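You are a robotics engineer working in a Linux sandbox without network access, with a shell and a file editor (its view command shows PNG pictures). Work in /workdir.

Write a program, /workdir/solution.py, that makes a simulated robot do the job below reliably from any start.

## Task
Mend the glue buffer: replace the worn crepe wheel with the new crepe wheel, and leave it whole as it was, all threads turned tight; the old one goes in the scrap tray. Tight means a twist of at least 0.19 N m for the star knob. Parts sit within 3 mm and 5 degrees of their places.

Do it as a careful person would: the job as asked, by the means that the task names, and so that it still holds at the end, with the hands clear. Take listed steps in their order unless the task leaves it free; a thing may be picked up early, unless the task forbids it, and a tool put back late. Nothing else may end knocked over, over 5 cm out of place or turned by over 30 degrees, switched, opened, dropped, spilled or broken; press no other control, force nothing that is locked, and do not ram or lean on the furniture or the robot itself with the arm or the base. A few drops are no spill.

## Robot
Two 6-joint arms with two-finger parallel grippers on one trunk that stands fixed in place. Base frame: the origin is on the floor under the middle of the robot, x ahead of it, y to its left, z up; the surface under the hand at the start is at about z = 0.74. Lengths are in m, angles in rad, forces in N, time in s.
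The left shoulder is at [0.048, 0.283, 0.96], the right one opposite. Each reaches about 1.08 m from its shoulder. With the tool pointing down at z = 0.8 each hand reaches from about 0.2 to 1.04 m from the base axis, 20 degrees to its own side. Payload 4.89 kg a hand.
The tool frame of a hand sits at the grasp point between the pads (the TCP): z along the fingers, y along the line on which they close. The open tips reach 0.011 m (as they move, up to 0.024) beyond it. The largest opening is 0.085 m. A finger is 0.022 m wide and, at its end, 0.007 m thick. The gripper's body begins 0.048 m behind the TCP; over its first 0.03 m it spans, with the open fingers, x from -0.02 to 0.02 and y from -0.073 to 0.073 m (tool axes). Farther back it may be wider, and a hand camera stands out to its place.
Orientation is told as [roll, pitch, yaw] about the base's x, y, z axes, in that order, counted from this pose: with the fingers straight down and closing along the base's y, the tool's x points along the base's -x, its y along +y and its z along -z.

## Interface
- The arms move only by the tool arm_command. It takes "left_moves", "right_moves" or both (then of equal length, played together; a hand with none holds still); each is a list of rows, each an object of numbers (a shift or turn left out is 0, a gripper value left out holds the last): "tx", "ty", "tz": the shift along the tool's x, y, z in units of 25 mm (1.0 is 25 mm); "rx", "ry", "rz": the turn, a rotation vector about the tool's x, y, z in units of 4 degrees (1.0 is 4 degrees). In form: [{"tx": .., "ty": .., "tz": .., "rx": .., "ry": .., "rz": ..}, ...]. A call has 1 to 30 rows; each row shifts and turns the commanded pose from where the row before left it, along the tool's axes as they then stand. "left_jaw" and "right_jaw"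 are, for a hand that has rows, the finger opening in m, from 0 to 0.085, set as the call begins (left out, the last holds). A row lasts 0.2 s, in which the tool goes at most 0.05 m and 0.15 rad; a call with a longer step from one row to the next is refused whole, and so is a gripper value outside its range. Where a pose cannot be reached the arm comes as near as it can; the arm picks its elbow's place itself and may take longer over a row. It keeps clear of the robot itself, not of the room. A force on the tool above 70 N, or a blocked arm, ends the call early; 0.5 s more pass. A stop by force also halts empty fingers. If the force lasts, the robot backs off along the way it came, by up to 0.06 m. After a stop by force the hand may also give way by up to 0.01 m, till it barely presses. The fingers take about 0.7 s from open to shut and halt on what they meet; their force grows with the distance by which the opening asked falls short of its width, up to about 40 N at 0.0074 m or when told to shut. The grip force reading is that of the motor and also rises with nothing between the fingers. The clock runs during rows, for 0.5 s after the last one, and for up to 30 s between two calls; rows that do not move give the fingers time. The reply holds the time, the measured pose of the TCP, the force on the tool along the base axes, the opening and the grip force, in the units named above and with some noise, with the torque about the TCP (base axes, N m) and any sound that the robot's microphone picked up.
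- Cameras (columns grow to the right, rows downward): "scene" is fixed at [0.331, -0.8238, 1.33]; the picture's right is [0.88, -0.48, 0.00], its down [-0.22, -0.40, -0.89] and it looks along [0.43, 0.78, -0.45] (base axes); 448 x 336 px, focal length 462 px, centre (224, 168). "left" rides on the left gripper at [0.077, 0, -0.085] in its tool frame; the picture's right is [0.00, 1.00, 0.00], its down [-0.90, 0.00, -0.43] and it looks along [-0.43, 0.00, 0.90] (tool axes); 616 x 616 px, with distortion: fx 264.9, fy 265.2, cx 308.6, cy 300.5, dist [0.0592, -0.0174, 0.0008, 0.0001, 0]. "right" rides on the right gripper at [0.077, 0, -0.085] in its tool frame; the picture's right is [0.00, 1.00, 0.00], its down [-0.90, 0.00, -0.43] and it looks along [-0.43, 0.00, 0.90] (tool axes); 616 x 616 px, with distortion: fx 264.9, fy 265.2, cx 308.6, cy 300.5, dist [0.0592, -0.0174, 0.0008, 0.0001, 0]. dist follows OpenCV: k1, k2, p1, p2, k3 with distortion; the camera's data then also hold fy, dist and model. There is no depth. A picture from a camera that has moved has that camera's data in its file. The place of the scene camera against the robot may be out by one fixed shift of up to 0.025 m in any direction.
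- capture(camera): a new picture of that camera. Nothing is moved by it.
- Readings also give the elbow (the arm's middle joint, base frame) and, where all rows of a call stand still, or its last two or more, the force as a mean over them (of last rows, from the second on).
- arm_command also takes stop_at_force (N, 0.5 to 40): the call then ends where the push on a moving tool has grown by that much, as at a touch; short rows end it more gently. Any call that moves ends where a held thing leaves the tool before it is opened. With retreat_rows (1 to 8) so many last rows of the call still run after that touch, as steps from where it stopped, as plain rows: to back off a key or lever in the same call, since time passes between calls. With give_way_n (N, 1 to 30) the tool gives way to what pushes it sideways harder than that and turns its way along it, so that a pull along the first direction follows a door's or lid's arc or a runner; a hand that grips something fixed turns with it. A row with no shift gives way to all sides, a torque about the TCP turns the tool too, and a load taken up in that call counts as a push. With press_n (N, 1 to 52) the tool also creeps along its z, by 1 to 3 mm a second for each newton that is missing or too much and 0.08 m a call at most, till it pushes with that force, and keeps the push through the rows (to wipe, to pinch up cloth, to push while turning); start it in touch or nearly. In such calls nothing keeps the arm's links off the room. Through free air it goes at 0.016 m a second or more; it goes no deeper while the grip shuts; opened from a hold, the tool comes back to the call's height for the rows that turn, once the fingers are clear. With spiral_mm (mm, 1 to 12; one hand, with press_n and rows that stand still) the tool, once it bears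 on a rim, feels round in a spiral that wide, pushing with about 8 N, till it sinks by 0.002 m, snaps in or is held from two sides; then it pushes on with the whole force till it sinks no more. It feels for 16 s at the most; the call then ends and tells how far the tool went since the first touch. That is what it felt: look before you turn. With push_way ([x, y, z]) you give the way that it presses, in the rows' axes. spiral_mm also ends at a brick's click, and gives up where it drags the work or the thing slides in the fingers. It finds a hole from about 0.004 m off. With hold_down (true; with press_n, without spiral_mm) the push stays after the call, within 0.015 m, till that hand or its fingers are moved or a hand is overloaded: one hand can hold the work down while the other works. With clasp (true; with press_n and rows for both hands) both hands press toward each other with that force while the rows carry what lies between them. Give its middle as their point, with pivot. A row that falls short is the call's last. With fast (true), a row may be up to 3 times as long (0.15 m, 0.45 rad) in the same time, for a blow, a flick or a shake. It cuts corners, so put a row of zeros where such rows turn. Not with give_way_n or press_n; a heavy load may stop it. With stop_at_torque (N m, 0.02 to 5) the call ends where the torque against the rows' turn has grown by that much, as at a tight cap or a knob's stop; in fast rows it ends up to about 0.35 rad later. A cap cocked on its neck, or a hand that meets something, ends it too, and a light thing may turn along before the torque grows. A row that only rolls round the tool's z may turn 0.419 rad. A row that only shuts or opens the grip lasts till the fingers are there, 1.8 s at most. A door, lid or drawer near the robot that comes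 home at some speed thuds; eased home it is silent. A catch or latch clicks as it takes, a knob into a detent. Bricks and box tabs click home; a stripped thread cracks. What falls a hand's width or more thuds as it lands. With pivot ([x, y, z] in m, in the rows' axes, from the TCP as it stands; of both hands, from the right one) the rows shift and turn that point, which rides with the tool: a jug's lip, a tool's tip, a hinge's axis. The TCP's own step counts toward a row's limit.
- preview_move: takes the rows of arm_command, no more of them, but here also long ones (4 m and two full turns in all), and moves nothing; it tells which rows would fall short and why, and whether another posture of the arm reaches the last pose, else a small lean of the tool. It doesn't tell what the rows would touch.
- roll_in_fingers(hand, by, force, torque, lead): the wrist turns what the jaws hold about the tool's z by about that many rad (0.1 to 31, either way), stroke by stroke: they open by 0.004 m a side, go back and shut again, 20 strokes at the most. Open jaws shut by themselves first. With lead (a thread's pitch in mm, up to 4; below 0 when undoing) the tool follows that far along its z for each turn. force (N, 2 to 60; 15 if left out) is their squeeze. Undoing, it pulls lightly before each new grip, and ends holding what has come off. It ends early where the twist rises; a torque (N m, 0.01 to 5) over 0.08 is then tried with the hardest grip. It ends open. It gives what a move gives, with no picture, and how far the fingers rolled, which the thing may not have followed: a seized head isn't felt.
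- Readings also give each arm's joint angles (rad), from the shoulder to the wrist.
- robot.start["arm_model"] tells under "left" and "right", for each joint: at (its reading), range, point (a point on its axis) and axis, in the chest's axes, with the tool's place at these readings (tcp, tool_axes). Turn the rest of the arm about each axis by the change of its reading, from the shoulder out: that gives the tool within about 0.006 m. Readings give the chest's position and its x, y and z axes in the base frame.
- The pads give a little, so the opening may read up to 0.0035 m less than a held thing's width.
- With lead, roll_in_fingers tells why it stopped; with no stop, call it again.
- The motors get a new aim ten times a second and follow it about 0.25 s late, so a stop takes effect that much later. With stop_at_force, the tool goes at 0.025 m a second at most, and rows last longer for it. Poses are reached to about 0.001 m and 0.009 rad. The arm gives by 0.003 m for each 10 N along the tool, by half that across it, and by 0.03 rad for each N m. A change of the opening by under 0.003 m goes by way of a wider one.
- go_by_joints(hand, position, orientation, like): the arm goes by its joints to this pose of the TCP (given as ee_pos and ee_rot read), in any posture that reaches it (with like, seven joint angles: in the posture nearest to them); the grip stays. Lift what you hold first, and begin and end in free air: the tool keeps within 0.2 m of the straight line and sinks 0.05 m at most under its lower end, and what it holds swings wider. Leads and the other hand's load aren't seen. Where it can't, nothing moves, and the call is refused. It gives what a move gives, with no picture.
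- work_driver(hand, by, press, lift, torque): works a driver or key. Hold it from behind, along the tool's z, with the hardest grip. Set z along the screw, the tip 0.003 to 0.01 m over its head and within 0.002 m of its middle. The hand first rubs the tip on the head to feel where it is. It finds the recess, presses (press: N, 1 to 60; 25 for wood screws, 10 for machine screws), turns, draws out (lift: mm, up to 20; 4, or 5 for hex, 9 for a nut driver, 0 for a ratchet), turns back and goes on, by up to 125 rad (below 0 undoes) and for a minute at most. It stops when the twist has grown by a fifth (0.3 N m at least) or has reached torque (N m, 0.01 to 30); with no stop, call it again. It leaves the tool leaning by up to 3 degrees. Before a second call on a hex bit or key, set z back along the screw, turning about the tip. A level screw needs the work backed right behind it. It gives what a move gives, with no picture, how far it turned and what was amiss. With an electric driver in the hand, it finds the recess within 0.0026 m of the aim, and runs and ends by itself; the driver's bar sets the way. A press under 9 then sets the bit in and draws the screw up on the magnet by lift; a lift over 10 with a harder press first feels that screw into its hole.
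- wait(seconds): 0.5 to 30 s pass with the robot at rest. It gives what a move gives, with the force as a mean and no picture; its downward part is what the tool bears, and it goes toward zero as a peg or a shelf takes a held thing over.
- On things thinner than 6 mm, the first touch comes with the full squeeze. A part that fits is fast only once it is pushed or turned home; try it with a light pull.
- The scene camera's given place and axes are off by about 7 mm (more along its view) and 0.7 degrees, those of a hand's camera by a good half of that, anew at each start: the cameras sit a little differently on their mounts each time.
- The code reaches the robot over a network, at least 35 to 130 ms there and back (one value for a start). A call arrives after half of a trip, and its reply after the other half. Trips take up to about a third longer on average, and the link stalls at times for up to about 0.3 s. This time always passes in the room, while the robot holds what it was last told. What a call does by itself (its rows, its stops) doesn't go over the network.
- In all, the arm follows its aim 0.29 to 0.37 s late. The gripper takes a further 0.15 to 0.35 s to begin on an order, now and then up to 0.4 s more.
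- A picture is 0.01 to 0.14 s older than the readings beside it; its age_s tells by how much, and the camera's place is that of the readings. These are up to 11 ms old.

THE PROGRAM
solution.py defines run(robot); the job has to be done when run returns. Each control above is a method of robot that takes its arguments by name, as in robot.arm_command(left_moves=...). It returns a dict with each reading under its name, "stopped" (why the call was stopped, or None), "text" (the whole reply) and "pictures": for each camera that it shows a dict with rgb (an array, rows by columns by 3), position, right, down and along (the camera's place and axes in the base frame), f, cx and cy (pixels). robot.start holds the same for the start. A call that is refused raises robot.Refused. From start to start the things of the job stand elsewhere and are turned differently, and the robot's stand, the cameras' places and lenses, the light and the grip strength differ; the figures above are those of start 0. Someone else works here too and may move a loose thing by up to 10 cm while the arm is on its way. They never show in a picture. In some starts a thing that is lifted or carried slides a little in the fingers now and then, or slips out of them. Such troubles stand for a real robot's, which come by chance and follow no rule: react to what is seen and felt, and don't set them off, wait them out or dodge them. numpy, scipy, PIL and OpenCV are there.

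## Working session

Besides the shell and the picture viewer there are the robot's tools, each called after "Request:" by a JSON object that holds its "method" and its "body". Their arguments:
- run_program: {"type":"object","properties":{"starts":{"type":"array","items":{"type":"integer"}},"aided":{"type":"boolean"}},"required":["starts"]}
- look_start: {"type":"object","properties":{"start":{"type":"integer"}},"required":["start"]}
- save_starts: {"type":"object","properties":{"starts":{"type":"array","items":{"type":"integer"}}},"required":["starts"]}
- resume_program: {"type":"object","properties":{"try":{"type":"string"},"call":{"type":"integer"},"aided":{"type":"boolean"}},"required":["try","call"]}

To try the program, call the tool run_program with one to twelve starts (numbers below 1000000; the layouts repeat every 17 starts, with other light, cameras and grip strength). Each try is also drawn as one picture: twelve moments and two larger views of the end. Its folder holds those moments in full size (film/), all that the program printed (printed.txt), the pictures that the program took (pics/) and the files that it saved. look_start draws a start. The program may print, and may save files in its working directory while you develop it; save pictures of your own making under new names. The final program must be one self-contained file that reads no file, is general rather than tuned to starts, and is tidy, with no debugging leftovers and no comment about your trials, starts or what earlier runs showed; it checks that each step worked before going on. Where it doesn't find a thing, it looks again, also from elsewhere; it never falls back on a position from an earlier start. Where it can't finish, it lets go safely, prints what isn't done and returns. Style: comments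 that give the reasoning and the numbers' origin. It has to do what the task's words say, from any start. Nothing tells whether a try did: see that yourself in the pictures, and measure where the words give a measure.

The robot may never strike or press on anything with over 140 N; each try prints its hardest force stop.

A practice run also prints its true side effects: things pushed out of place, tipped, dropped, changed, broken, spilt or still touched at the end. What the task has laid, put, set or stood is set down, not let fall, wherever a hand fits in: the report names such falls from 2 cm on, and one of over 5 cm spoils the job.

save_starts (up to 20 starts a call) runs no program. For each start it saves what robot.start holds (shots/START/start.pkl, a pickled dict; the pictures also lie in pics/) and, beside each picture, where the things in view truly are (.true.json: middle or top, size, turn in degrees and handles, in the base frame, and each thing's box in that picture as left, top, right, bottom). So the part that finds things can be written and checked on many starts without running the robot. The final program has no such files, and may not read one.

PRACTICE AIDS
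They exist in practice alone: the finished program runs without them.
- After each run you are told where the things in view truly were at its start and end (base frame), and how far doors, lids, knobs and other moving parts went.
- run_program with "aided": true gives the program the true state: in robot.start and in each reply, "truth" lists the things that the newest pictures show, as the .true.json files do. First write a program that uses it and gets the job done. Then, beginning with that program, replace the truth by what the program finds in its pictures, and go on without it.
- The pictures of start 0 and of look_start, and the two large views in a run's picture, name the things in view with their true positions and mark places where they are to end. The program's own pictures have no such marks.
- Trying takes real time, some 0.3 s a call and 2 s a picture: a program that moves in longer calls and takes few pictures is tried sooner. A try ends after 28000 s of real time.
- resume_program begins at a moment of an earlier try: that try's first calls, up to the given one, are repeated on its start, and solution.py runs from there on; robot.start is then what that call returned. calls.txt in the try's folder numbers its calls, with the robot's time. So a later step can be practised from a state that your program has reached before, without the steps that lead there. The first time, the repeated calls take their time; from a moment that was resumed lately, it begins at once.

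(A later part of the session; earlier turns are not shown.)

```bash
cd /workdir && cat src/3_parts.py
```

```text
# ---------------------------------------------------------------- telling the parts apart
# Each likeness gets plan(height above the foot) and rates every cell from 0 to 1.


def like_wheel(hue):
    def likeness(plan):
        crepe, hub = plan(0.026), plan(0.040)
        return crepe.share(crepe.hue(hue), 0.034) * hub.roundness(0.019) * hub.share(hub.hue(GREY), 0.014)

    return likeness


def like_flange(plan):
    top = plan(0.012)
    steel = (1 + top.share(top.hue(GREY), 0.013)) / 2  # it may mirror a colour
    return steel * np.sqrt(top.roundness(0.024) * top.roundness(0.0045))


def like_knob(plan):
    top = plan(0.024)
    black = top.black()
    face = top.share(black, 0.008) * top.share(black, 0.013)  # upside down, its brass boss would show
    return face * top.share(top.seen & ~black, 0.026) * (1 + top.roundness(0.0042)) / 2


def like_stack(plan):
    knob, wheel, housing = plan(0.076), plan(0.026), plan(HOUSING_TOP)
    return (knob.share(knob.black(), 0.010) * (0.2 + knob.roundness(0.0042))
            * wheel.roundness(0.042) * (0.5 + housing.share(housing.hue(GREEN), 0.06)))


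def like_patch(mask_of, size):
    """A part that has fallen over is a lone patch of its colour, of about this half-width."""
    def likeness(plan):
        top = plan(1.7 * size)
        boss = np.ones((int(0.022 / top.cell) | 1,) * 2)  # the knob's brass leaves a hole that wide
        mask = cv2.morphologyEx(mask_of(top).astype(np.float32), cv2.MORPH_CLOSE, boss)
        return cv2.GaussianBlur(mask, (0, 0), size / top.cell) * np.maximum(1 - 2 * top.share(mask, 3 * size), 0)

    return likeness


def like_island(plan):
    """Steel has no colour of its own: the flange on its edge is a blot on a bare surface."""
    top = plan(0.015)
    plain = top.plain()
    blot = cv2.GaussianBlur((top.seen & ~plain).astype(np.float32), (0, 0), 0.01 / top.cell)
    return blot * top.share(plain, 0.036) ** 2


@dataclass(frozen=True)
class Thing:
    name: str
    shape: Shape
    period: float  # its outline repeats after this turn; 0 for a plain disc
    upright: object  # likenesses
    fallen: object = None
    mounted: Shape = None  # its shape as it shows on the spindle
    width: float = 0.0  # between the fingers
    tips: float = 0.0  # where the finger tips belong, above its foot
    seat: float = 0.0  # where its foot belongs, above the spindle's collar


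# The tips stay 2 mm above what lies under the gripped drum, so that the pads cover most of it.
NEW_WHEEL, WORN_WHEEL = (
    Thing(name, WHEEL, np.pi / 2, like_wheel(hue), like_patch(partial(Plan.hue, hue=hue), 0.02),
          WHEEL_ON_SPINDLE, width=0.038, tips=0.028)
    for name, hue in (("new wheel", YELLOW), ("worn wheel", BROWN)))
STEEL_FLANGE = Thing("flange", FLANGE, 0.0, like_flange, like_island,
                     FLANGE_ON_SPINDLE, width=0.048, tips=0.002, seat=0.040)
STAR_KNOB = Thing("star knob", KNOB, np.pi / 3, like_knob, like_patch(Plan.black, 0.011),
                  KNOB, width=0.037, tips=0.007, seat=0.052)
STACK = Thing("spindle", WHOLE_STACK, np.pi / 3, like_stack)


def rated_places(view, likeness, middle, half, count):
    """The likeliest places with their ratings, at the height of middle and within half of it."""
    cell = 0.001 if half < 0.2 else 0.002
    score = likeness(lambda height: Plan(view, middle, half, middle[2] + height, cell))
    for _ in range(count):
        row, column = np.unravel_index(score.argmax(), score.shape)
        note("      candidate", middle + [row * cell - half, column * cell - half, 0], score.max())  # dev
        yield middle + [row * cell - half, column * cell - half, 0], score[row, column]
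        cv2.circle(score, (int(column), int(row)), int(0.04 / cell), 0, -1)


def candidates(view, likeness, middle, half, count=1):
    return [place for place, rating in rated_places(view, likeness, middle, half, count) if rating > 0.1]


def fit_any_yaw(thing, shape, views, pose, spread, **options):
    """A fit finds the yaw from 8 degrees off, so start it every 15 degrees."""
    yaws = np.arange(0, thing.period - 0.01, np.pi / 12) if thing.period else [0.0]
    fits = [fit(shape, views, Pose(pose.foot, pose.axes @ turn_by(yaw * UP)), spread, **options)
            for yaw in yaws]
    return max(fits, key=lambda found: found.match)


def first_fit(thing, shape, views, poses, spreads):
    """The pose of the first good fit, trying the spreads and the poses in turn, or None."""
    for spread in spreads:
        for pose in poses:
            found = fit_any_yaw(thing, shape, views, pose, spread, reaches=FROM_AFAR)
            note("    fit", thing.name, found.pose.foot, np.degrees(found.pose.tilt), np.degrees(found.pose.yaw), found.match)  # dev
            if found.match > GOOD_MATCH:
                # Once more from there: the first start may have been far enough off to bias it.
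                return fit(shape, views, found.pose, spread).pose
    return None


def locate(views, thing, middle, half):
    """Pose of the thing standing upright within half of middle, or None."""
    poses = [Pose.upright(foot) for foot in candidates(views[-1], thing.upright, middle, half, 3)]
    return first_fit(thing, thing.shape, views, poses, (ON_SURFACE, LOOSE))


def attitudes(last_tilt):
    """Axes for every direction in which a part may point, 10 degrees apart."""
    for tilt in np.radians(np.arange(0, last_tilt + 1, 10)):
        for way in np.linspace(0, 2 * np.pi, int(36 * np.sin(tilt)) + 1, endpoint=False):
            yield turn_by(tilt * heading(way))


def locate_fallen(views, thing, middle):
    """Pose of the thing lying any way up near middle, or None."""
    ridges = [view.ridges() for view in views]
    steps = np.arange(-0.015, 0.016, 0.003)  # a patch's middle is within 15 mm of the part's
    shifts = np.array([(x, y, 0) for x in steps for y in steps])

    def rated(pose):
        """The pose at its best shift, and how much of its outline is near an edge there."""
        score = 1
        for view, ridge in zip(views, ridges):
            points, tangents = thing.shape.outline((view.place() - pose.foot) @ pose.axes)
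            points, tangents = pose.foot + points[::3] @ pose.axes.T, tangents[::3] @ pose.axes.T
            right, down = (view.project(points + 0.0005 * tangents) - view.project(points)).T
            direction = np.round(np.arctan2(down, right) * 8 / np.pi).astype(int) % 8
            pixels = np.clip(view.project(points + shifts[:, None]).round(), 0, len(view.rgb) - 1).astype(int)
            score = score * ridge[direction, pixels[..., 1], pixels[..., 0]].mean(1)
        return Pose(pose.foot + shifts[score.argmax()], pose.axes), score.max()

    for base in candidates(views[-1], thing.fallen, middle, 0.07):
        # A plain disc is the same either way up.
        tried = [rated(thing.shape.resting(base, axes)) for axes in attitudes(180 if thing.period else 90)]
        poses = [pose for pose, _ in sorted(tried, key=lambda entry: -entry[1])[:6]]
        # The widest drum makes most of the outline, and looks the same turned over.
        _, bottom, top = thing.shape.drums[0]
        poses += [Pose(pose.foot + (bottom + top) * pose.axes[:, 2], pose.axes * [1, -1, -1]) for pose in poses]
        fits = [fit_any_yaw(thing, thing.shape, views, pose, ANYHOW, reaches=FROM_AFAR) for pose in poses]
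        found = max(fits, key=lambda found: found.match)
        note("    fallen", thing.name, found.pose.foot, np.degrees(found.pose.tilt), found.match)  # dev
        if found.match > GOOD_MATCH:
            return found.pose
    return None


def locate_tray(view, middle):
    """Middle of the orange tray's floor (or None), and whether its whole rim shows."""
    plan = Plan(view, middle, 0.4, middle[2] + TRAY_RIM, 0.002)
    count, labels, stats, _ = cv2.connectedComponentsWithStats(plan.hue(ORANGE).astype(np.uint8))
    areas = stats[1:, cv2.CC_STAT_AREA] * plan.cell**2
    if count < 2 or areas.max() < 0.003:  # a sixth of the tray
        return None, False
    centre, sides, _ = cv2.minAreaRect(plan.points[labels == 1 + areas.argmax(), :2].astype(np.float32))
    note("    tray", np.array(centre), np.array(sides))  # dev
    # The rim measures 0.136 by 0.145 m.
    whole = abs(min(sides) - 0.136) < 0.009 and abs(max(sides) - 0.145) < 0.009
    return at_height(centre, middle[2] + TRAY_FLOOR), whole
```

```bash
cd /workdir && cat src/4_hand.py
```

```text
# ---------------------------------------------------------------- a hand


class Hand:
    """One arm with its gripper and camera, moved by poses in the base frame."""

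    def __init__(self, robot, side, places):
        self.robot, self.side = robot, side
        self.places = places  # thing: where it was last known to be; shared by both hands
        self.reply = robot.start
        self.camera = Camera()
        self.base = np.add(robot.start["chest position"], robot.start["arm_model"][side]["point"][0])
        self.held = None  # the thing in the fingers
        self.grasp = None  # its pose in the tool's axes
        self.span = None  # its width between the pads
        self._reset_aim()

    def reading(self, name):
        return self.reply[f"{self.side}_{name}"]

    @property
    def tcp(self):
        return np.array(self.reading("ee_pos"))

    @property
    def axes(self):
        return Rotation.from_euler("xyz", self.reading("ee_rot")).as_matrix() @ FINGERS_DOWN

    @property
    def opening(self):
        return self.reading("gripper_width")

    @property
    def held_pose(self):
        return Pose(self.tcp + self.axes @ self.grasp.foot, self.axes @ self.grasp.axes)

    @property
    def held_base(self):
        return self.held.shape.base(self.held_pose)

    def azimuth(self, point):
        """The yaw at which the wrist is in the middle of its range over this point."""
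        x, y = point[:2] - self.base[:2]
        # By the arm's model, the wrist sits 0.133 m inside the arm's plane.
        offset = np.arcsin(0.133 / max(np.hypot(x, y), 0.2))
        return np.arctan2(y, x) + (offset if self.side == "left" else -offset)

    def within_reach(self, point):
        """The point, drawn in towards the arm's base if the hand cannot point down at it."""
        # By the arm's model: upper arm and forearm span 0.80 m short of being straight,
        # and end 0.2 m above the TCP, 0.1 m behind it and 0.133 m to its side.
        rise = point[2] + 0.2 - self.base[2]
        reach = np.hypot(np.sqrt(0.80**2 - rise**2) + 0.1, 0.133)
        return at_height(self.base + (point - self.base) * min(reach / apart(point, self.base), 1), point[2])

    # Rows count from the commanded pose, the aim, which no reading gives. It is kept by dead
    # reckoning, and a Kalman filter corrects it whenever the tool is at rest in free air.

    def _reset_aim(self):
        self.aim, self.aim_axes = self.tcp, self.axes
        self.doubt = np.array([0.002, 0.008]) ** 2  # variances of place and orientation

    def _learn_aim(self, travel):
        # The tool comes to rest some 0.6 mm (after a long way 1.6 mm) and 4 mrad off its aim.
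        scatter = np.array([0.0006 + 0.01 * min(travel, 0.1), 0.004]) ** 2
        self.doubt += [self.doubt[1] * travel**2, 0] + scatter / 200
        gain = self.doubt / (self.doubt + scatter)
        self.doubt *= 1 - gain
        self.aim = self.aim + gain[0] * (self.tcp - self.aim)
        self.aim_axes = turn_by(gain[1] * turn_of(self.axes @ self.aim_axes.T)) @ self.aim_axes

    def play(self, steps, jaw=None, **options):
        """Send steps of (shift, turn) in the tool's axes. Returns why they were stopped, or ""."""
        rows = [dict(zip(("tx", "ty", "tz", "rx", "ry", "rz"),
                         map(float, np.r_[shift / 0.025, np.degrees(turn) / 4])))
                for shift, turn in steps]
        if jaw is not None and not self.held:
            options[f"{self.side}_jaw"] = jaw
        try:
            self.reply = self.robot.arm_command(**{f"{self.side}_moves": rows}, **options)
        except self.robot.Refused as refusal:
            raise Trouble(f"the {self.side} arm refused a move ({refusal})") from refusal
        stopped, start = self.reply["stopped"] or "", self.aim
        for shift, turn in steps:
            self.aim, self.aim_axes = self.aim + self.aim_axes @ shift, self.aim_axes @ turn_by(turn)
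        note_call(self, len(steps), options)  # dev
        if "row's line" in stopped:  # a touch leaves the aim on its way, level with the tool
            way = (self.aim - start) / np.linalg.norm(self.aim - start)
            self.aim = start + way * ((self.tcp - start) @ way)
        elif stopped or "press_n" in options:
            self._reset_aim()
        # The pads give by up to 3.5 mm; twice that narrower, and there is nothing between them.
        if self.held and ("left the tool" in stopped or self.opening < self.span - 0.007):
            name = self.held.name
            self.release()
            raise Trouble(f"the {name} slipped out of the fingers")
        return stopped

    def _steps(self, start, end, stride):
        """A straight path between two (place, axes), whose yaw keeps off the gap in the wrist's range."""
        ends = []
        for place, frame in (start, end):
            middle = self.azimuth(place)
            yaw = middle + wrap(yaw_of(frame @ FINGERS_DOWN) - middle)
            ends.append(np.r_[place, yaw, turn_of(turn_by(-yaw * UP) @ frame @ FINGERS_DOWN)])
        change = ends[1] - ends[0]
        swing = abs(change[3]) + np.linalg.norm(change[4:])
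        count = int(max(np.linalg.norm(change[:3]) / stride, swing / 0.14)) + 1  # a row may turn 0.15
        path = np.linspace(*ends, count + 1)
        frames = [turn_by(at[3] * UP) @ turn_by(at[4:]) @ FINGERS_DOWN for at in path]
        return [(change[:3] / count @ a, turn_of(a.T @ b)) for a, b in zip(frames, frames[1:])]

    def _run(self, steps, jaw=None, **options):
        for first in range(0, len(steps), 30):  # a call takes 30 rows
            stopped = self.play(steps[first : first + 30], jaw, **options)
            if stopped:
                return stopped
        return ""

    def move(self, point, axes=None, jaw=None, via=()):
        """Move through free air, by way of these (place, axes).

        A still row after each leg keeps the arm, which is 0.37 s late, from cutting the
        corner. One more at the end covers the age of the next picture (0.14 s).
        """
        goal = point, self.aim_axes if axes is None else axes
        for corners in (via, ()):
            travel = np.linalg.norm(point - self.aim)
            poses = [(self.aim, self.aim_axes), *corners, goal]
            steps = [step for leg in zip(poses, poses[1:]) for step in self._steps(*leg, 0.04) + [STILL]]
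            if self._run(steps + [STILL], jaw):
                raise Trouble(f"the {self.side} hand was stopped on its way")
            if np.linalg.norm(self.tcp - point) < 0.008:
                return self._learn_aim(travel)
            self._reset_aim()
        raise Trouble(f"the {self.side} hand does not reach {np.round(point, 2)}")

    def feel(self, point, force, stride=0.004):
        """Move slowly till the push has grown by force. Returns whether it met something."""
        steps = self._steps((self.aim, self.aim_axes), (point, self.aim_axes), stride)
        return bool(self._run(steps, stop_at_force=force))

    def roll(self, angle, sink=0.0, stride=0.4, **options):
        """Turn about the fingers' axis (above 0 is clockwise from above), sinking evenly."""
        count = int(abs(angle) / stride) + 1
        return self.play([(UP * sink / count, UP * angle / count)] * count, **options)

    def grip(self, thing, pose, width):
        """Shut on the thing at this pose, and check that something of this width is there."""
        self.play([STILL], jaw=0)
        if abs(self.opening - width) > 0.0045:
            raise Trouble(f"the fingers missed the {thing.name}")
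        self.held, self.span = thing, width
        self.note_grasp(pose)
        self.grasp.foot[1] = 0  # the fingers have centred it

    def note_grasp(self, pose):
        self.grasp = Pose((pose.foot - self.tcp) @ self.axes, self.axes.T @ pose.axes)

    def release(self):
        """Open by 8 mm a side."""
        width = self.opening
        if self.held:
            self.places[self.held], width = self.held_base, self.span
        self.held = None
        self.play([STILL], jaw=min(width + 0.016, OPEN))

    def righted(self, yaw):
        """Tool axes at this yaw, leaning so as to hold the thing upright, or as nearly as can be."""
        lying = Pose(self.tcp, pointing_down(yaw) @ self.grasp.axes)
        hinge = np.cross(lying.axes[:, 2], UP)
        return turn_by(hinge / (np.linalg.norm(hinge) + 1e-9) * min(lying.tilt, MOST_LEAN)) @ pointing_down(yaw)

    def tool_for(self, base, axes):
        """The tool's pose with these axes that has the held thing just resting on base."""
        return self.held.shape.resting(base, axes @ self.grasp.axes).foot - axes @ self.grasp.foot, axes

    def look(self):
        picture = self.robot.capture(camera=self.side)["pictures"][self.side]
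        return View(picture, self.camera, self.tcp, self.axes, self.opening)
```

```bash
cd /workdir && cat src/5_job.py
```

```text
# ---------------------------------------------------------------- the job

# Stances for calibrating a camera on a target, as (yaw from the arm's azimuth, height over the
# knob's top, step along the heading, lean). Opposite yaws part the camera's shift from the
# target's place; different heights and leans part the camera's turn from its shift.
CALIBRATION_STANCES = [(0, 0.09, -0.02, 0.1), (0, 0.035, -0.03, 0.35), (0, 0.035, 0, 0),
                       (1.75, 0.04, 0.06, 0), (2.4, 0.035, 0, 0),
                       (-1.75, 0.04, 0.06, 0), (-2.4, 0.035, 0, 0)]

# Places from which a hand's camera overlooks the bench, 0.39 m above it.
LOOKOUTS = {"right": [(0.64, -0.12), (0.52, -0.30), (0.52, 0.02), (0.72, -0.28), (0.40, -0.12)],
            "left": [(0.64, 0.20), (0.52, 0.05), (0.70, 0.36), (0.48, 0.32), (0.45, -0.08)]}

# Where the parts are laid aside if there is room, from the spindle: in front of the buffer,
# and the worn wheel to the left, where both hands reach it.
ASIDE = {STAR_KNOB: (-0.21, -0.06), STEEL_FLANGE: (-0.21, 0.0),
         WORN_WHEEL: (-0.21, 0.16), NEW_WHEEL: (-0.21, -0.16)}

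# Ways in which a part may have slid between the pads: along the tool's x, along its z, and
# turned about its y. A fit reaches about 3 mm and 0.1 rad from each.
SLIDES = [(x, z, turn) for turn in (0, 0.18, -0.18) for z in (0, 0.005, 0.01) for x in (0, 0.005, -0.005)]
SLIDES += [(0, 0, way * turn) for turn in (0.36, 0.54, 0.72, 0.9) for way in (1, -1)]

# The outer corners of camera, gripper and wrist, in the tool's axes.
HAND_CORNERS = np.array([(0.09, 0, -0.085), (0, 0.08, -0.15), (0, -0.08, -0.15), (0, 0.08, -0.3), (0, -0.08, -0.3)])

ATTEMPTS = 5


class WheelChange:
    def __init__(self, robot):
        self.places = {}
        self.right, self.left = Hand(robot, "right", self.places), Hand(robot, "left", self.places)
        self.table = TABLE_GUESS
        self.spindle = None  # middle of the collar, on which the wheel sits
        self.shaft_yaw = None
        self.attempt = 0  # of the step at hand

    # ------------------------------------------------------------ getting about

    @property
    def knob_top(self):
        return self.table + COLLAR + WHOLE_STACK.height

    def clear_height(self, hand):
        """TCP height at which fingers and load pass 15 mm above the knob's place."""
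        return self.knob_top + 0.015 + (hand.grasp.foot[2] if hand.held else 0.024)

    def travel(self, hand, point, axes, jaw=None):
        """Up, across and down, so that nothing is swept off the bench."""
        level = self.clear_height(hand)
        if apart(hand.aim, point) > 0.02:
            if hand.aim[2] < level - 0.005:
                hand.move(hand.within_reach(at_height(hand.aim, level)))
            if point[2] < level - 0.005:
                hand.move(hand.within_reach(at_height(point, level)), axes, jaw)
                if hand.feel(point + 0.003 * UP, 8, stride=0.01):
                    raise Trouble(f"something is in the {hand.side} hand's way")
        hand.move(point, axes, jaw)

    def carry(self, hand, goal, axes):
        """Lift the held part and bring it over goal, turning the tool to these axes.

        It goes low over the table and high only across the buffer, so that a part that
        slips has a short fall onto level ground.
        """
        low = self.table + 0.055  # clears a wheel (40 mm), even after sliding by 10 mm
        high = self.knob_top + 0.01
        via, turned, last = [], hand.aim_axes, None
        for place in np.linspace(hand.held_base, goal, 100):
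            level = high if apart(place, self.spindle) < BUFFER_RADIUS + 0.06 else low  # a wheel has 0.042
            if level != last:
                via += [hand.tool_for(at_height(place, z), turned) for z in (last, level) if z]
            turned, last = axes if level == low else turned, level
        hand.move(*hand.tool_for(at_height(goal, last), axes), via=via)

    def look_from(self, hand, point, axes):
        self.travel(hand, hand.within_reach(point), axes, OPEN)
        return hand.look()

    def park(self, hand):
        self.travel(hand, np.array([0.42, hand.base[1], self.table + 0.55]), pointing_down(0), OPEN)

    def overlook(self, hand):
        """Pictures of the whole bench, from one lookout after the other."""
        for x, y in LOOKOUTS[hand.side]:
            yield self.look_from(hand, np.array([x, y, self.table + 0.39]), pointing_down(0, 0.1))

    def two_views(self, hand, point):
        """Pictures of a place from nearly straight above and from aside, which tell heights."""
        above, views = at_height(point, self.knob_top + 0.04), []
        for turn, step in ((-1.6, 0.05), (0, 0)):
            yaw = hand.azimuth(point) + turn
            views.append(self.look_from(hand, above + step * heading(yaw), pointing_down(yaw)))
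        return views

    def room(self, point, axes):
        """How far the hand would keep from the buffer and the other parts; 30 mm are plenty."""
        gaps = [apart(corner, self.spindle) - BUFFER_RADIUS for corner in point + HAND_CORNERS @ axes.T]
        fingers = point + 0.06 * axes[:, 1], point - 0.06 * axes[:, 1]
        gaps += [apart(finger, foot) - 0.03 for finger in fingers for foot in self.places.values()
                 if apart(foot, point) > 0.03]
        return min(*gaps, 0.03)

    def roomy_yaw(self, hand, point, axes_at=pointing_down):
        """The yaw with the most room. Given a choice, each attempt comes from another side."""
        middle, liked = hand.azimuth(point), (0, 1.3, -0.7, 0.7, -1.3)[self.attempt]
        return middle + max(np.radians(np.arange(-120, 121, 15)),
                            key=lambda turn: self.room(point, axes_at(middle + turn)) - 0.003 * abs(turn - liked))

    # ------------------------------------------------------------ finding things

    def calibrate(self, hand, thing, foot):
        """Find how the camera sits on its mount, from views round a thing. Returns its pose, or None."""
        top = UP * thing.shape.height
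        views, pixels = [], []
        for turn, height, step, lean in CALIBRATION_STANCES:
            yaw = hand.azimuth(foot) + turn
            stance = at_height(foot, self.knob_top + height) + step * heading(yaw)
            view = self.look_from(hand, stance, pointing_down(yaw, lean))
            places = candidates(view, thing.upright, foot, 0.07)
            if places:
                views.append(view)
                pixels.append(view.project(places[0] + top))
            elif not views:
                return None
        if len(views) < 5:
            return None

        def misses(x):
            seen = [view.project(foot + top + x[6:], x[:6]) for view in views]
            return np.r_[np.ravel(np.subtract(seen, pixels)), x[:6] / MOUNT_SPREAD]

        rough = least_squares(misses, np.zeros(9), x_scale=1e-3, loss="soft_l1").x
        hand.camera.mount = rough[:6]
        found = fit_any_yaw(thing, thing.shape, views, Pose.upright(foot + rough[6:]), UPRIGHT,
                            with_mount=True, reaches=(6, 5, 4, 3, 3, 2, 2, 1.5, 1.5))
        note("calibrated", hand.side, found.mount * 1000, found.pose.foot, found.match)  # dev
        # The poorest of seven views sees less than a single good one.
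        if found.match < GOOD_MATCH - 0.15:
            hand.camera.mount = np.zeros(6)
            return None
        hand.camera.mount = found.mount
        return found.pose

    def find_spindle(self):
        hand = self.right
        self.park(self.left)
        for view in self.overlook(hand):
            for foot in candidates(view, like_stack, at_height(hand.tcp, self.table + COLLAR), 0.35):
                pose = self.calibrate(hand, STACK, foot)
                if pose:
                    self.spindle, self.table = pose.foot, pose.foot[2] - COLLAR
                    self.places.update(dict.fromkeys((STAR_KNOB, STEEL_FLANGE, WORN_WHEEL), pose.foot))
                    return
        raise Trouble("the buffer's spindle was not found")

    def surfaces(self, point):
        """The heights at which a loose part may lie at this point, and be reached."""
        if not 0.3 < point[0] < self.spindle[0] + 0.14:  # between the trunk and the standing leaflet
            return []
        gap = apart(point, self.spindle)  # the housing's walls are 0.09 m from the spindle
        return [self.table] * int(gap > 0.09) + [self.spindle[2] + HOUSING_TOP] * int(gap < BUFFER_RADIUS)

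    def sight(self, hand, thing):
        """Places where the thing may be: first its last one, then anywhere on the bench."""
        if thing in self.places:
            yield from [at_height(self.places[thing], z) for z in self.surfaces(self.places[thing])]
        visited = []
        for view in self.overlook(hand):
            areas = (at_height(hand.tcp, self.table), 0.35, 4), (self.spindle + HOUSING_TOP * UP, 0.11, 2)
            rated = [entry for likeness in (thing.upright, thing.fallen) for area in areas
                     for entry in rated_places(view, likeness, *area)]
            for place, rating in sorted(rated, key=lambda entry: -entry[1]):
                new = all(np.linalg.norm(place - foot) > 0.03 for foot in visited)
                if new and rating > 0.35 and place[2] in self.surfaces(place):  # a part rates 0.4 or more
                    visited.append(place)
                    yield place

    def find(self, hand, thing):
        """Pose of a loose part, seen from just above it; the hand stays there."""
        for base in self.sight(hand, thing):
            views = self.two_views(hand, base)
            pose = locate(views, thing, base, 0.13) or locate_fallen(views, thing, base)
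            # Look again after every approach: someone may move the part meanwhile.
            for _ in range(4):
                if pose is None:
                    break
                base = thing.shape.base(pose)
                # At 0.11 m the fingers clear the buffer's housing, and a wheel on its edge.
                low = pose.tilt <= FALLEN and apart(base, self.spindle) > BUFFER_RADIUS + 0.07
                hover = base + (thing.shape.height + 0.04 if low else 0.11) * UP
                close = self.look_from(hand, hover, pointing_down(self.roomy_yaw(hand, base)))
                if pose.tilt > FALLEN:
                    pose = first_fit(thing, thing.shape, [views[0], close], [pose], [ANYHOW])
                else:
                    pose = locate([close], thing, pose.foot, 0.05) or locate([close], thing, pose.foot, 0.13)
                if pose and apart(thing.shape.base(pose), base) < 0.015:
                    self.places[thing] = thing.shape.base(pose)
                    return pose
        raise Trouble(f"the {thing.name} was not found")

    def on_spindle(self, thing):
        """Pose of the part if it is anywhere along the spindle, else None."""
        poses = [Pose.upright(self.spindle + z * UP) for z in np.arange(thing.seat, STUD_TOP + 0.004, 0.006)]
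        pose = first_fit(thing, thing.mounted, self.two_views(self.right, self.spindle), poses, (UPRIGHT, LOOSE))
        note("on spindle", thing.name, pose and [(pose.foot - self.seat(thing)) * 1000, np.degrees(pose.yaw), np.degrees(pose.tilt)])  # dev
        return pose

    def free_spot(self, hand, thing):
        """A bare place on the table for the thing, with room for the hand."""
        wish = at_height(self.spindle[:2] + ASIDE[thing], self.table)
        view = self.look_from(hand, wish + 0.33 * UP, pointing_down(0))
        plan = Plan(view, wish, 0.3, self.table, 0.002)
        bare = np.pad(plan.plain() & plan.hue(GREY), 1).astype(np.uint8)
        room = cv2.distanceTransform(bare, cv2.DIST_L2, 5)[1:-1, 1:-1] * plan.cell
        for foot in self.places.values():  # the steel flange hardly shows on the table
            room = np.minimum(room, np.linalg.norm(plan.points - foot, axis=2) - 0.03)
        merit = 5 * np.minimum(room, 0.09) - np.linalg.norm(plan.points - wish, axis=2)
        best = np.unravel_index(merit.argmax(), merit.shape)
        note("free spot", plan.points[best], room[best])  # dev
        if room[best] < 0.055:  # a wheel's radius, and what the hand may be off
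            raise Trouble("there is no free place on the table")
        return plan.points[best]

    def check_grasp(self, hand):
        """See how the part sits in the fingers now; it may have slid. Returns whether it was seen."""
        thing, expected = hand.held, hand.held_pose
        pads, poses = hand.tcp + hand.axes[:, 2] * (tip_reach(hand.span) - 0.006), []
        for x, z, turn in SLIDES:
            swing = turn_by(turn * hand.axes[:, 1])
            foot = pads + swing @ (expected.foot - pads) + hand.axes @ [x, 0, z]
            poses.append(Pose(foot, swing @ expected.axes))
        pose = first_fit(thing, thing.shape, [hand.look()], poses, [LOOSE])
        note("in hand", thing.name, pose and [(pose.foot - expected.foot) @ hand.axes * 1000, np.degrees(turn_of(pose.axes @ expected.axes.T) @ hand.axes), pose.foot])  # dev
        if pose:
            hand.note_grasp(pose)
        return pose is not None

    # ------------------------------------------------------------ picking and placing

    def take_hold(self, hand, thing, pose, yaw):
        """Come down round the part, along its axis, and shut the fingers on it."""
        up = pose.axes[:, 2]
        axes = turn_by(np.cross(UP, up)) @ pointing_down(yaw)
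        self.travel(hand, pose.foot + (thing.shape.height + 0.03) * up, axes, thing.width + 0.02)
        if hand.feel(pose.foot + (thing.tips + tip_reach(thing.width)) * up, 8):
            raise Trouble(f"the fingers met something on their way to the {thing.name}")
        hand.grip(thing, pose, thing.width)

    def take_fallen(self, hand, thing, pose):
        """Grip a part that has fallen over across its widest drum, the camera on its top's side."""
        profile, bottom, top = thing.shape.drums[0]
        width, axis = 2 * np.hypot(*profile.T).mean(), pose.axes[:, 2]
        middle = pose.foot + axis * (bottom + top) / 2
        # Held at up to 150 degrees to the fingers, the part can be set down on its edge.
        least_lean = pose.tilt - np.radians(150)
        if least_lean > 0.25:  # face down, it can be taken from any side
            yaw, lean = self.roomy_yaw(hand, middle, lambda yaw: pointing_down(yaw, 0.5)), 0.5
        else:
            azimuth = hand.azimuth(middle)
            yaw = azimuth + np.clip(wrap(np.arctan2(-axis[1], -axis[0]) - azimuth), -2.9, 2.9)  # the wrist's range
            lean = max(np.maximum([0, 0.4, -0.4], least_lean), key=lambda lean: self.room(middle, pointing_down(yaw, lean)))
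        axes = pointing_down(yaw, lean)
        # The tips go 8 mm past the middle, if that leaves their corners 2 mm above the ground.
        tips = middle + 0.008 * axes[:, 2]
        tips[2] = max(tips[2], thing.shape.base(pose)[2] + 0.002 + 0.011 * abs(np.sin(lean)))
        tcp = tips - tip_reach(width) * axes[:, 2]
        # A wheel's rim all but fills the opening: fingers that come in over its curve centre it.
        outside = tcp + 0.03 * (np.cos(pose.tilt) * heading(yaw) + np.sin(pose.tilt) * UP)
        self.travel(hand, outside + 0.05 * UP, axes, min(width + 0.02, OPEN))
        if hand.feel(outside, 8) or hand.feel(tcp, 8):
            raise Trouble(f"the fingers met something on their way to the {thing.name}")
        hand.grip(thing, pose, width)

    def pick_up(self, hand, thing):
        """Grip a loose part upright. One that has fallen over is first stood up, in up to three turns."""
        for _ in range(4):
            pose = self.find(hand, thing)
            if pose.tilt <= FALLEN:
                return self.take_hold(hand, thing, pose, yaw_of(hand.aim_axes @ FINGERS_DOWN))
            spot = self.free_spot(hand, thing)
            self.take_fallen(hand, thing, pose)
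            self.set_down(hand, spot)
        raise Trouble(f"the {thing.name} does not stay upright")

    def set_down(self, hand, base):
        """Stand the held part on a surface, letting go only once it touches."""
        yaw = self.roomy_yaw(hand, base, hand.righted)
        self.carry(hand, base, pointing_down(yaw))
        seen = self.check_grasp(hand)
        # At 45 mm the part is still above whatever may have been put there.
        hand.move(*hand.tool_for(base + 0.045 * UP, hand.righted(yaw)))
        touched = hand.feel(hand.aim - 0.055 * UP, 4, stride=0.003)
        note("set down", hand.held.name, touched, (hand.held_base - base) * 1000, np.degrees(hand.held_pose.tilt))  # dev
        if not touched or (seen and hand.held_base[2] > base[2] + 0.009):  # the thinnest part has 12 mm
            raise Trouble(f"the {hand.held.name} met no level ground")
        hand.release()
        hand.move(hand.aim - 0.04 * hand.aim_axes[:, 2])

    # ------------------------------------------------------------ work at the spindle

    def seat(self, thing):
        return self.spindle + thing.seat * UP

    def held_height(self):
        """Of the part in the right hand, above the collar."""
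        return self.right.held_pose.foot[2] - self.spindle[2]

    def grip_knob(self, height, turn):
        """Grip the knob anew, height above its seat, with the wrist turned from its middle."""
        hand = self.right
        middle = hand.azimuth(self.spindle)
        foot = self.seat(STAR_KNOB) + height * UP
        hand.release()
        hand.roll(wrap(yaw_of(hand.aim_axes @ FINGERS_DOWN) - middle) - turn)
        hand.move(foot + (STAR_KNOB.tips + tip_reach(STAR_KNOB.width)) * UP, pointing_down(middle + turn))
        hand.grip(STAR_KNOB, Pose.upright(foot), STAR_KNOB.width)

    def knob_is_free(self):
        """Pull by 4 mm: a thread holds the hand back with some 7 N, a free knob follows."""
        hand = self.right
        before = hand.tcp[2]
        hand.play([(-0.004 * UP, np.zeros(3)), STILL, STILL])
        free = hand.tcp[2] - before > 0.002
        hand.play([(0.004 * UP, np.zeros(3))])
        return free

    def unscrew_knob(self, height):
        """Undo the knob, which stands height above its seat, till it comes away."""
        hand = self.right
        pose = Pose.upright(self.seat(STAR_KNOB) + height * UP)
        self.take_hold(hand, STAR_KNOB, pose, hand.azimuth(self.spindle) - STROKE / 2)
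        for _ in range(14):  # the thread has eight strokes
            hand.roll(-STROKE, -FEED)
            height = min(height + FEED, THREAD_LENGTH)
            if height > THREAD_LENGTH - 2 * FEED and self.knob_is_free():
                return
            self.grip_knob(height, -STROKE / 2)
        raise Trouble("the star knob does not come off")

    def lift_off(self):
        """Draw the held part straight up to the end of the stud, feeling whether it sticks."""
        hand = self.right
        for _ in range(4):
            rise = STUD_TOP - 0.001 - self.held_height()
            if rise < 0.001 or not hand.feel(hand.aim + rise * UP, 12, stride=0.005):
                return
        raise Trouble(f"the {hand.held.name} sticks on the spindle")

    def fetch(self, thing):
        """Get the part into the right hand, from the spindle or from wherever else it is."""
        hand = self.right
        near_spindle = thing in self.places and apart(self.places[thing], self.spindle) < 0.05
        pose = self.on_spindle(thing) if near_spindle else None
        if pose is None:
            return self.pick_up(hand, thing)
        if thing is WORN_WHEEL and self.shaft_yaw is None:
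            self.shaft_yaw = pose.yaw  # its square bore shows better than the bare shaft will
        if thing is STAR_KNOB:
            self.unscrew_knob(pose.foot[2] - self.seat(thing)[2])
        else:
            self.take_hold(hand, thing, pose, hand.azimuth(self.spindle))
        return self.lift_off()

    def take_off(self, thing):
        spot = self.free_spot(self.right, thing)
        self.fetch(thing)
        self.set_down(self.right, spot)

    def lower_onto_spindle(self, rim, goal):
        """Thread the held part over the spindle: it enters at rim and ends at goal, above the collar."""
        hand, thing = self.right, self.right.held

        def push(force):
            way = self.held_height() - goal + 0.004  # 4 mm beyond home, to build up the force
            hand.feel(hand.aim - way * UP, force, stride=0.003)
            note("pushed", thing.name, force, (self.held_height() - goal) * 1000)  # dev

        # The square bore has 0.05 rad of play either way.
        for twist in (0, 0.045, -0.045):
            self.carry(hand, hand.held_base, hand.aim_axes)
            if not self.check_grasp(hand):
                raise Trouble(f"the {thing.name} sits badly in the fingers")
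            yaw = hand.azimuth(self.spindle)
            if thing is NEW_WHEEL:
                yaw += wrap(self.shaft_yaw - yaw_of(pointing_down(yaw) @ hand.grasp.axes), thing.period) + twist
            self.carry(hand, self.spindle, hand.righted(yaw))
            hand.move(*hand.tool_for(self.spindle + (STUD_TOP + 0.01) * UP, hand.righted(yaw)))
            push(5)
            if self.held_height() > rim - 0.002:
                hand.play([STILL] * 5, press_n=10, spiral_mm=3)
                note("spiral", thing.name, (self.held_height() - goal) * 1000)  # dev
            if goal + 0.0015 < self.held_height() < rim - 0.002:  # on, but rubbing
                push(15)
            if self.held_height() > goal + 0.002:
                self.check_grasp(hand)  # it may be home all the same, having slid
            if self.held_height() < goal + 0.003:
                return
            self.lift_off()
        raise Trouble(f"the {thing.name} does not go on")

    def check_seat(self, thing):
        """Of the 3 mm and 5 degrees allowed, 1 mm and 2.4 degrees are left for the camera's error."""
        pose = self.on_spindle(thing)
        if pose is None or np.linalg.norm(pose.foot - self.seat(thing)) > 0.002 or pose.tilt > 0.045:
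            raise Trouble(f"the {thing.name} is not on its seat")

    def put_on(self, thing):
        self.fetch(thing)
        self.lower_onto_spindle(SHAFT_TOP if thing is NEW_WHEEL else STUD_TOP, thing.seat)
        self.right.release()
        self.check_seat(thing)

    def run_knob_down(self):
        """Start the knob on its thread, and turn it till it meets the flange."""
        hand = self.right
        for _ in range(3):
            self.grip_knob(THREAD_LENGTH, STROKE / 2)
            hand.roll(STROKE, FEED + 0.001, 0.25, stop_at_torque=0.12)  # 1 mm more presses with 3 N
            if not self.knob_is_free():
                break
        else:
            raise Trouble("the star knob's thread did not take")
        height = THREAD_LENGTH - FEED
        for _ in range(12):
            self.grip_knob(height, STROKE / 2)
            # The running thread takes 0.05 N m.
            if not hand.roll(STROKE, FEED, 0.25, stop_at_torque=0.12):
                height = max(height - FEED, 0)
            elif height < 0.003:
                return
        raise Trouble("the star knob does not run down its thread")

    def tighten_knob(self):
        """Turn on in steps of 2 degrees, which add some 0.04 N m each."""
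        hand = self.right
        self.grip_knob(0, STROKE / 2)
        twists = [0, 0]
        for _ in range(45):  # enough for the fingers to ride over one lobe and catch again
            hand.roll(0.035)
            twists.append(hand.reading("torque")[2])
            if np.mean(twists[-3:]) > TIGHT:
                return
        raise Trouble("the star knob does not get tight")

    def screw_on_knob(self):
        self.fetch(STAR_KNOB)
        self.lower_onto_spindle(STUD_TOP, STAR_KNOB.seat + THREAD_LENGTH)
        self.run_knob_down()
        self.tighten_knob()
        self.right.release()
        self.check_seat(STAR_KNOB)

    # ------------------------------------------------------------ the scrap tray

    def sight_tray(self):
        for view in self.overlook(self.left):
            floor, _ = locate_tray(view, at_height(self.left.tcp, self.table))
            if floor is not None:
                return floor
        raise Trouble("the scrap tray was not found")

    def find_tray(self, floor):
        """The middle of the tray's floor, seen from above, and the picture."""
        hand = self.left
        for turn in (1.6, -1.6, 1.6, 0.8):
            # A step past the tray keeps the fingers out of the view; sideways, it costs no reach.
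            yaw = hand.azimuth(floor) + turn
            view = self.look_from(hand, floor + 0.24 * UP + 0.06 * heading(yaw), pointing_down(yaw))
            seen, whole = locate_tray(view, at_height(floor, self.table))
            if whole and apart(seen, floor) < 0.04:
                return seen, view
            floor = self.sight_tray() if seen is None else seen
        raise Trouble("the scrap tray cannot be seen whole")

    def scrap_worn_wheel(self):
        hand = self.left
        self.park(self.right)
        floor = self.sight_tray()
        if not hand.camera.mount.any():
            if not any(self.calibrate(hand, WORN_WHEEL, foot) for foot in self.sight(hand, WORN_WHEEL)):
                raise Trouble("the worn wheel was not found")
        floor, _ = self.find_tray(floor)
        self.pick_up(hand, WORN_WHEEL)
        self.set_down(hand, floor)
        floor, view = self.find_tray(floor)
        if not locate([view], WORN_WHEEL, floor, 0.03):  # the tray leaves it 25 mm of room a side
            raise Trouble("the worn wheel is not in the tray")

    # ------------------------------------------------------------ the whole job

    def let_go(self, hand):
        """After a mishap: stand a held part down where it is safe, and rise with the hand empty."""
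        for last_resort in (False, False, True):
            try:
                if hand.held:
                    foot = hand.held_pose.foot
                    threaded = apart(foot, self.spindle) < 0.006 and foot[2] < self.spindle[2] + STUD_TOP - 0.002
                    if threaded or last_resort:
                        hand.feel(at_height(hand.aim, self.table), 5)  # straight down till it touches
                    else:
                        self.set_down(hand, self.free_spot(hand, hand.held))
                hand.release()
                level = max(hand.aim[2], self.clear_height(hand))
                return hand.move(hand.within_reach(at_height(hand.aim, level)))
            except Trouble as trouble:
                print(f"While letting go, {trouble}.")
                note("TROUBLE letting go", trouble)  # dev

    def persist(self, hand, step, *arguments):
        """Try a step till it works. Each attempt finds its part anew. Returns whether it did."""
        for self.attempt in range(ATTEMPTS):
            try:
                step(*arguments)
                return True
            except Trouble as trouble:
                print(f"Attempt {self.attempt + 1}: {trouble}.")
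                note("TROUBLE", trouble)  # dev
                self.let_go(hand)
        return False

    def work(self):
        steps = [("find the spindle", self.find_spindle),
                 ("take off the star knob", self.take_off, STAR_KNOB),
                 ("take off the flange", self.take_off, STEEL_FLANGE),
                 ("take off the worn wheel", self.take_off, WORN_WHEEL),
                 ("fit the new wheel", self.put_on, NEW_WHEEL),
                 ("fit the flange", self.put_on, STEEL_FLANGE),
                 ("screw the star knob tight", self.screw_on_knob)]
        while steps and self.persist(self.right, *steps[0][1:]):
            del steps[0]
        undone = [step[0] for step in steps]
        if "take off the worn wheel" in undone or not self.persist(self.left, self.scrap_worn_wheel):
            undone.append("put the worn wheel in the scrap tray")
        for hand in (self.left, self.right):
            if not self.persist(hand, self.park, hand):
                undone.append(f"take the {hand.side} hand away")
        print("Not done: " + "; ".join(undone) + "." if undone else "The wheel is changed.")


def run(robot):
    WheelChange(robot).work()
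```

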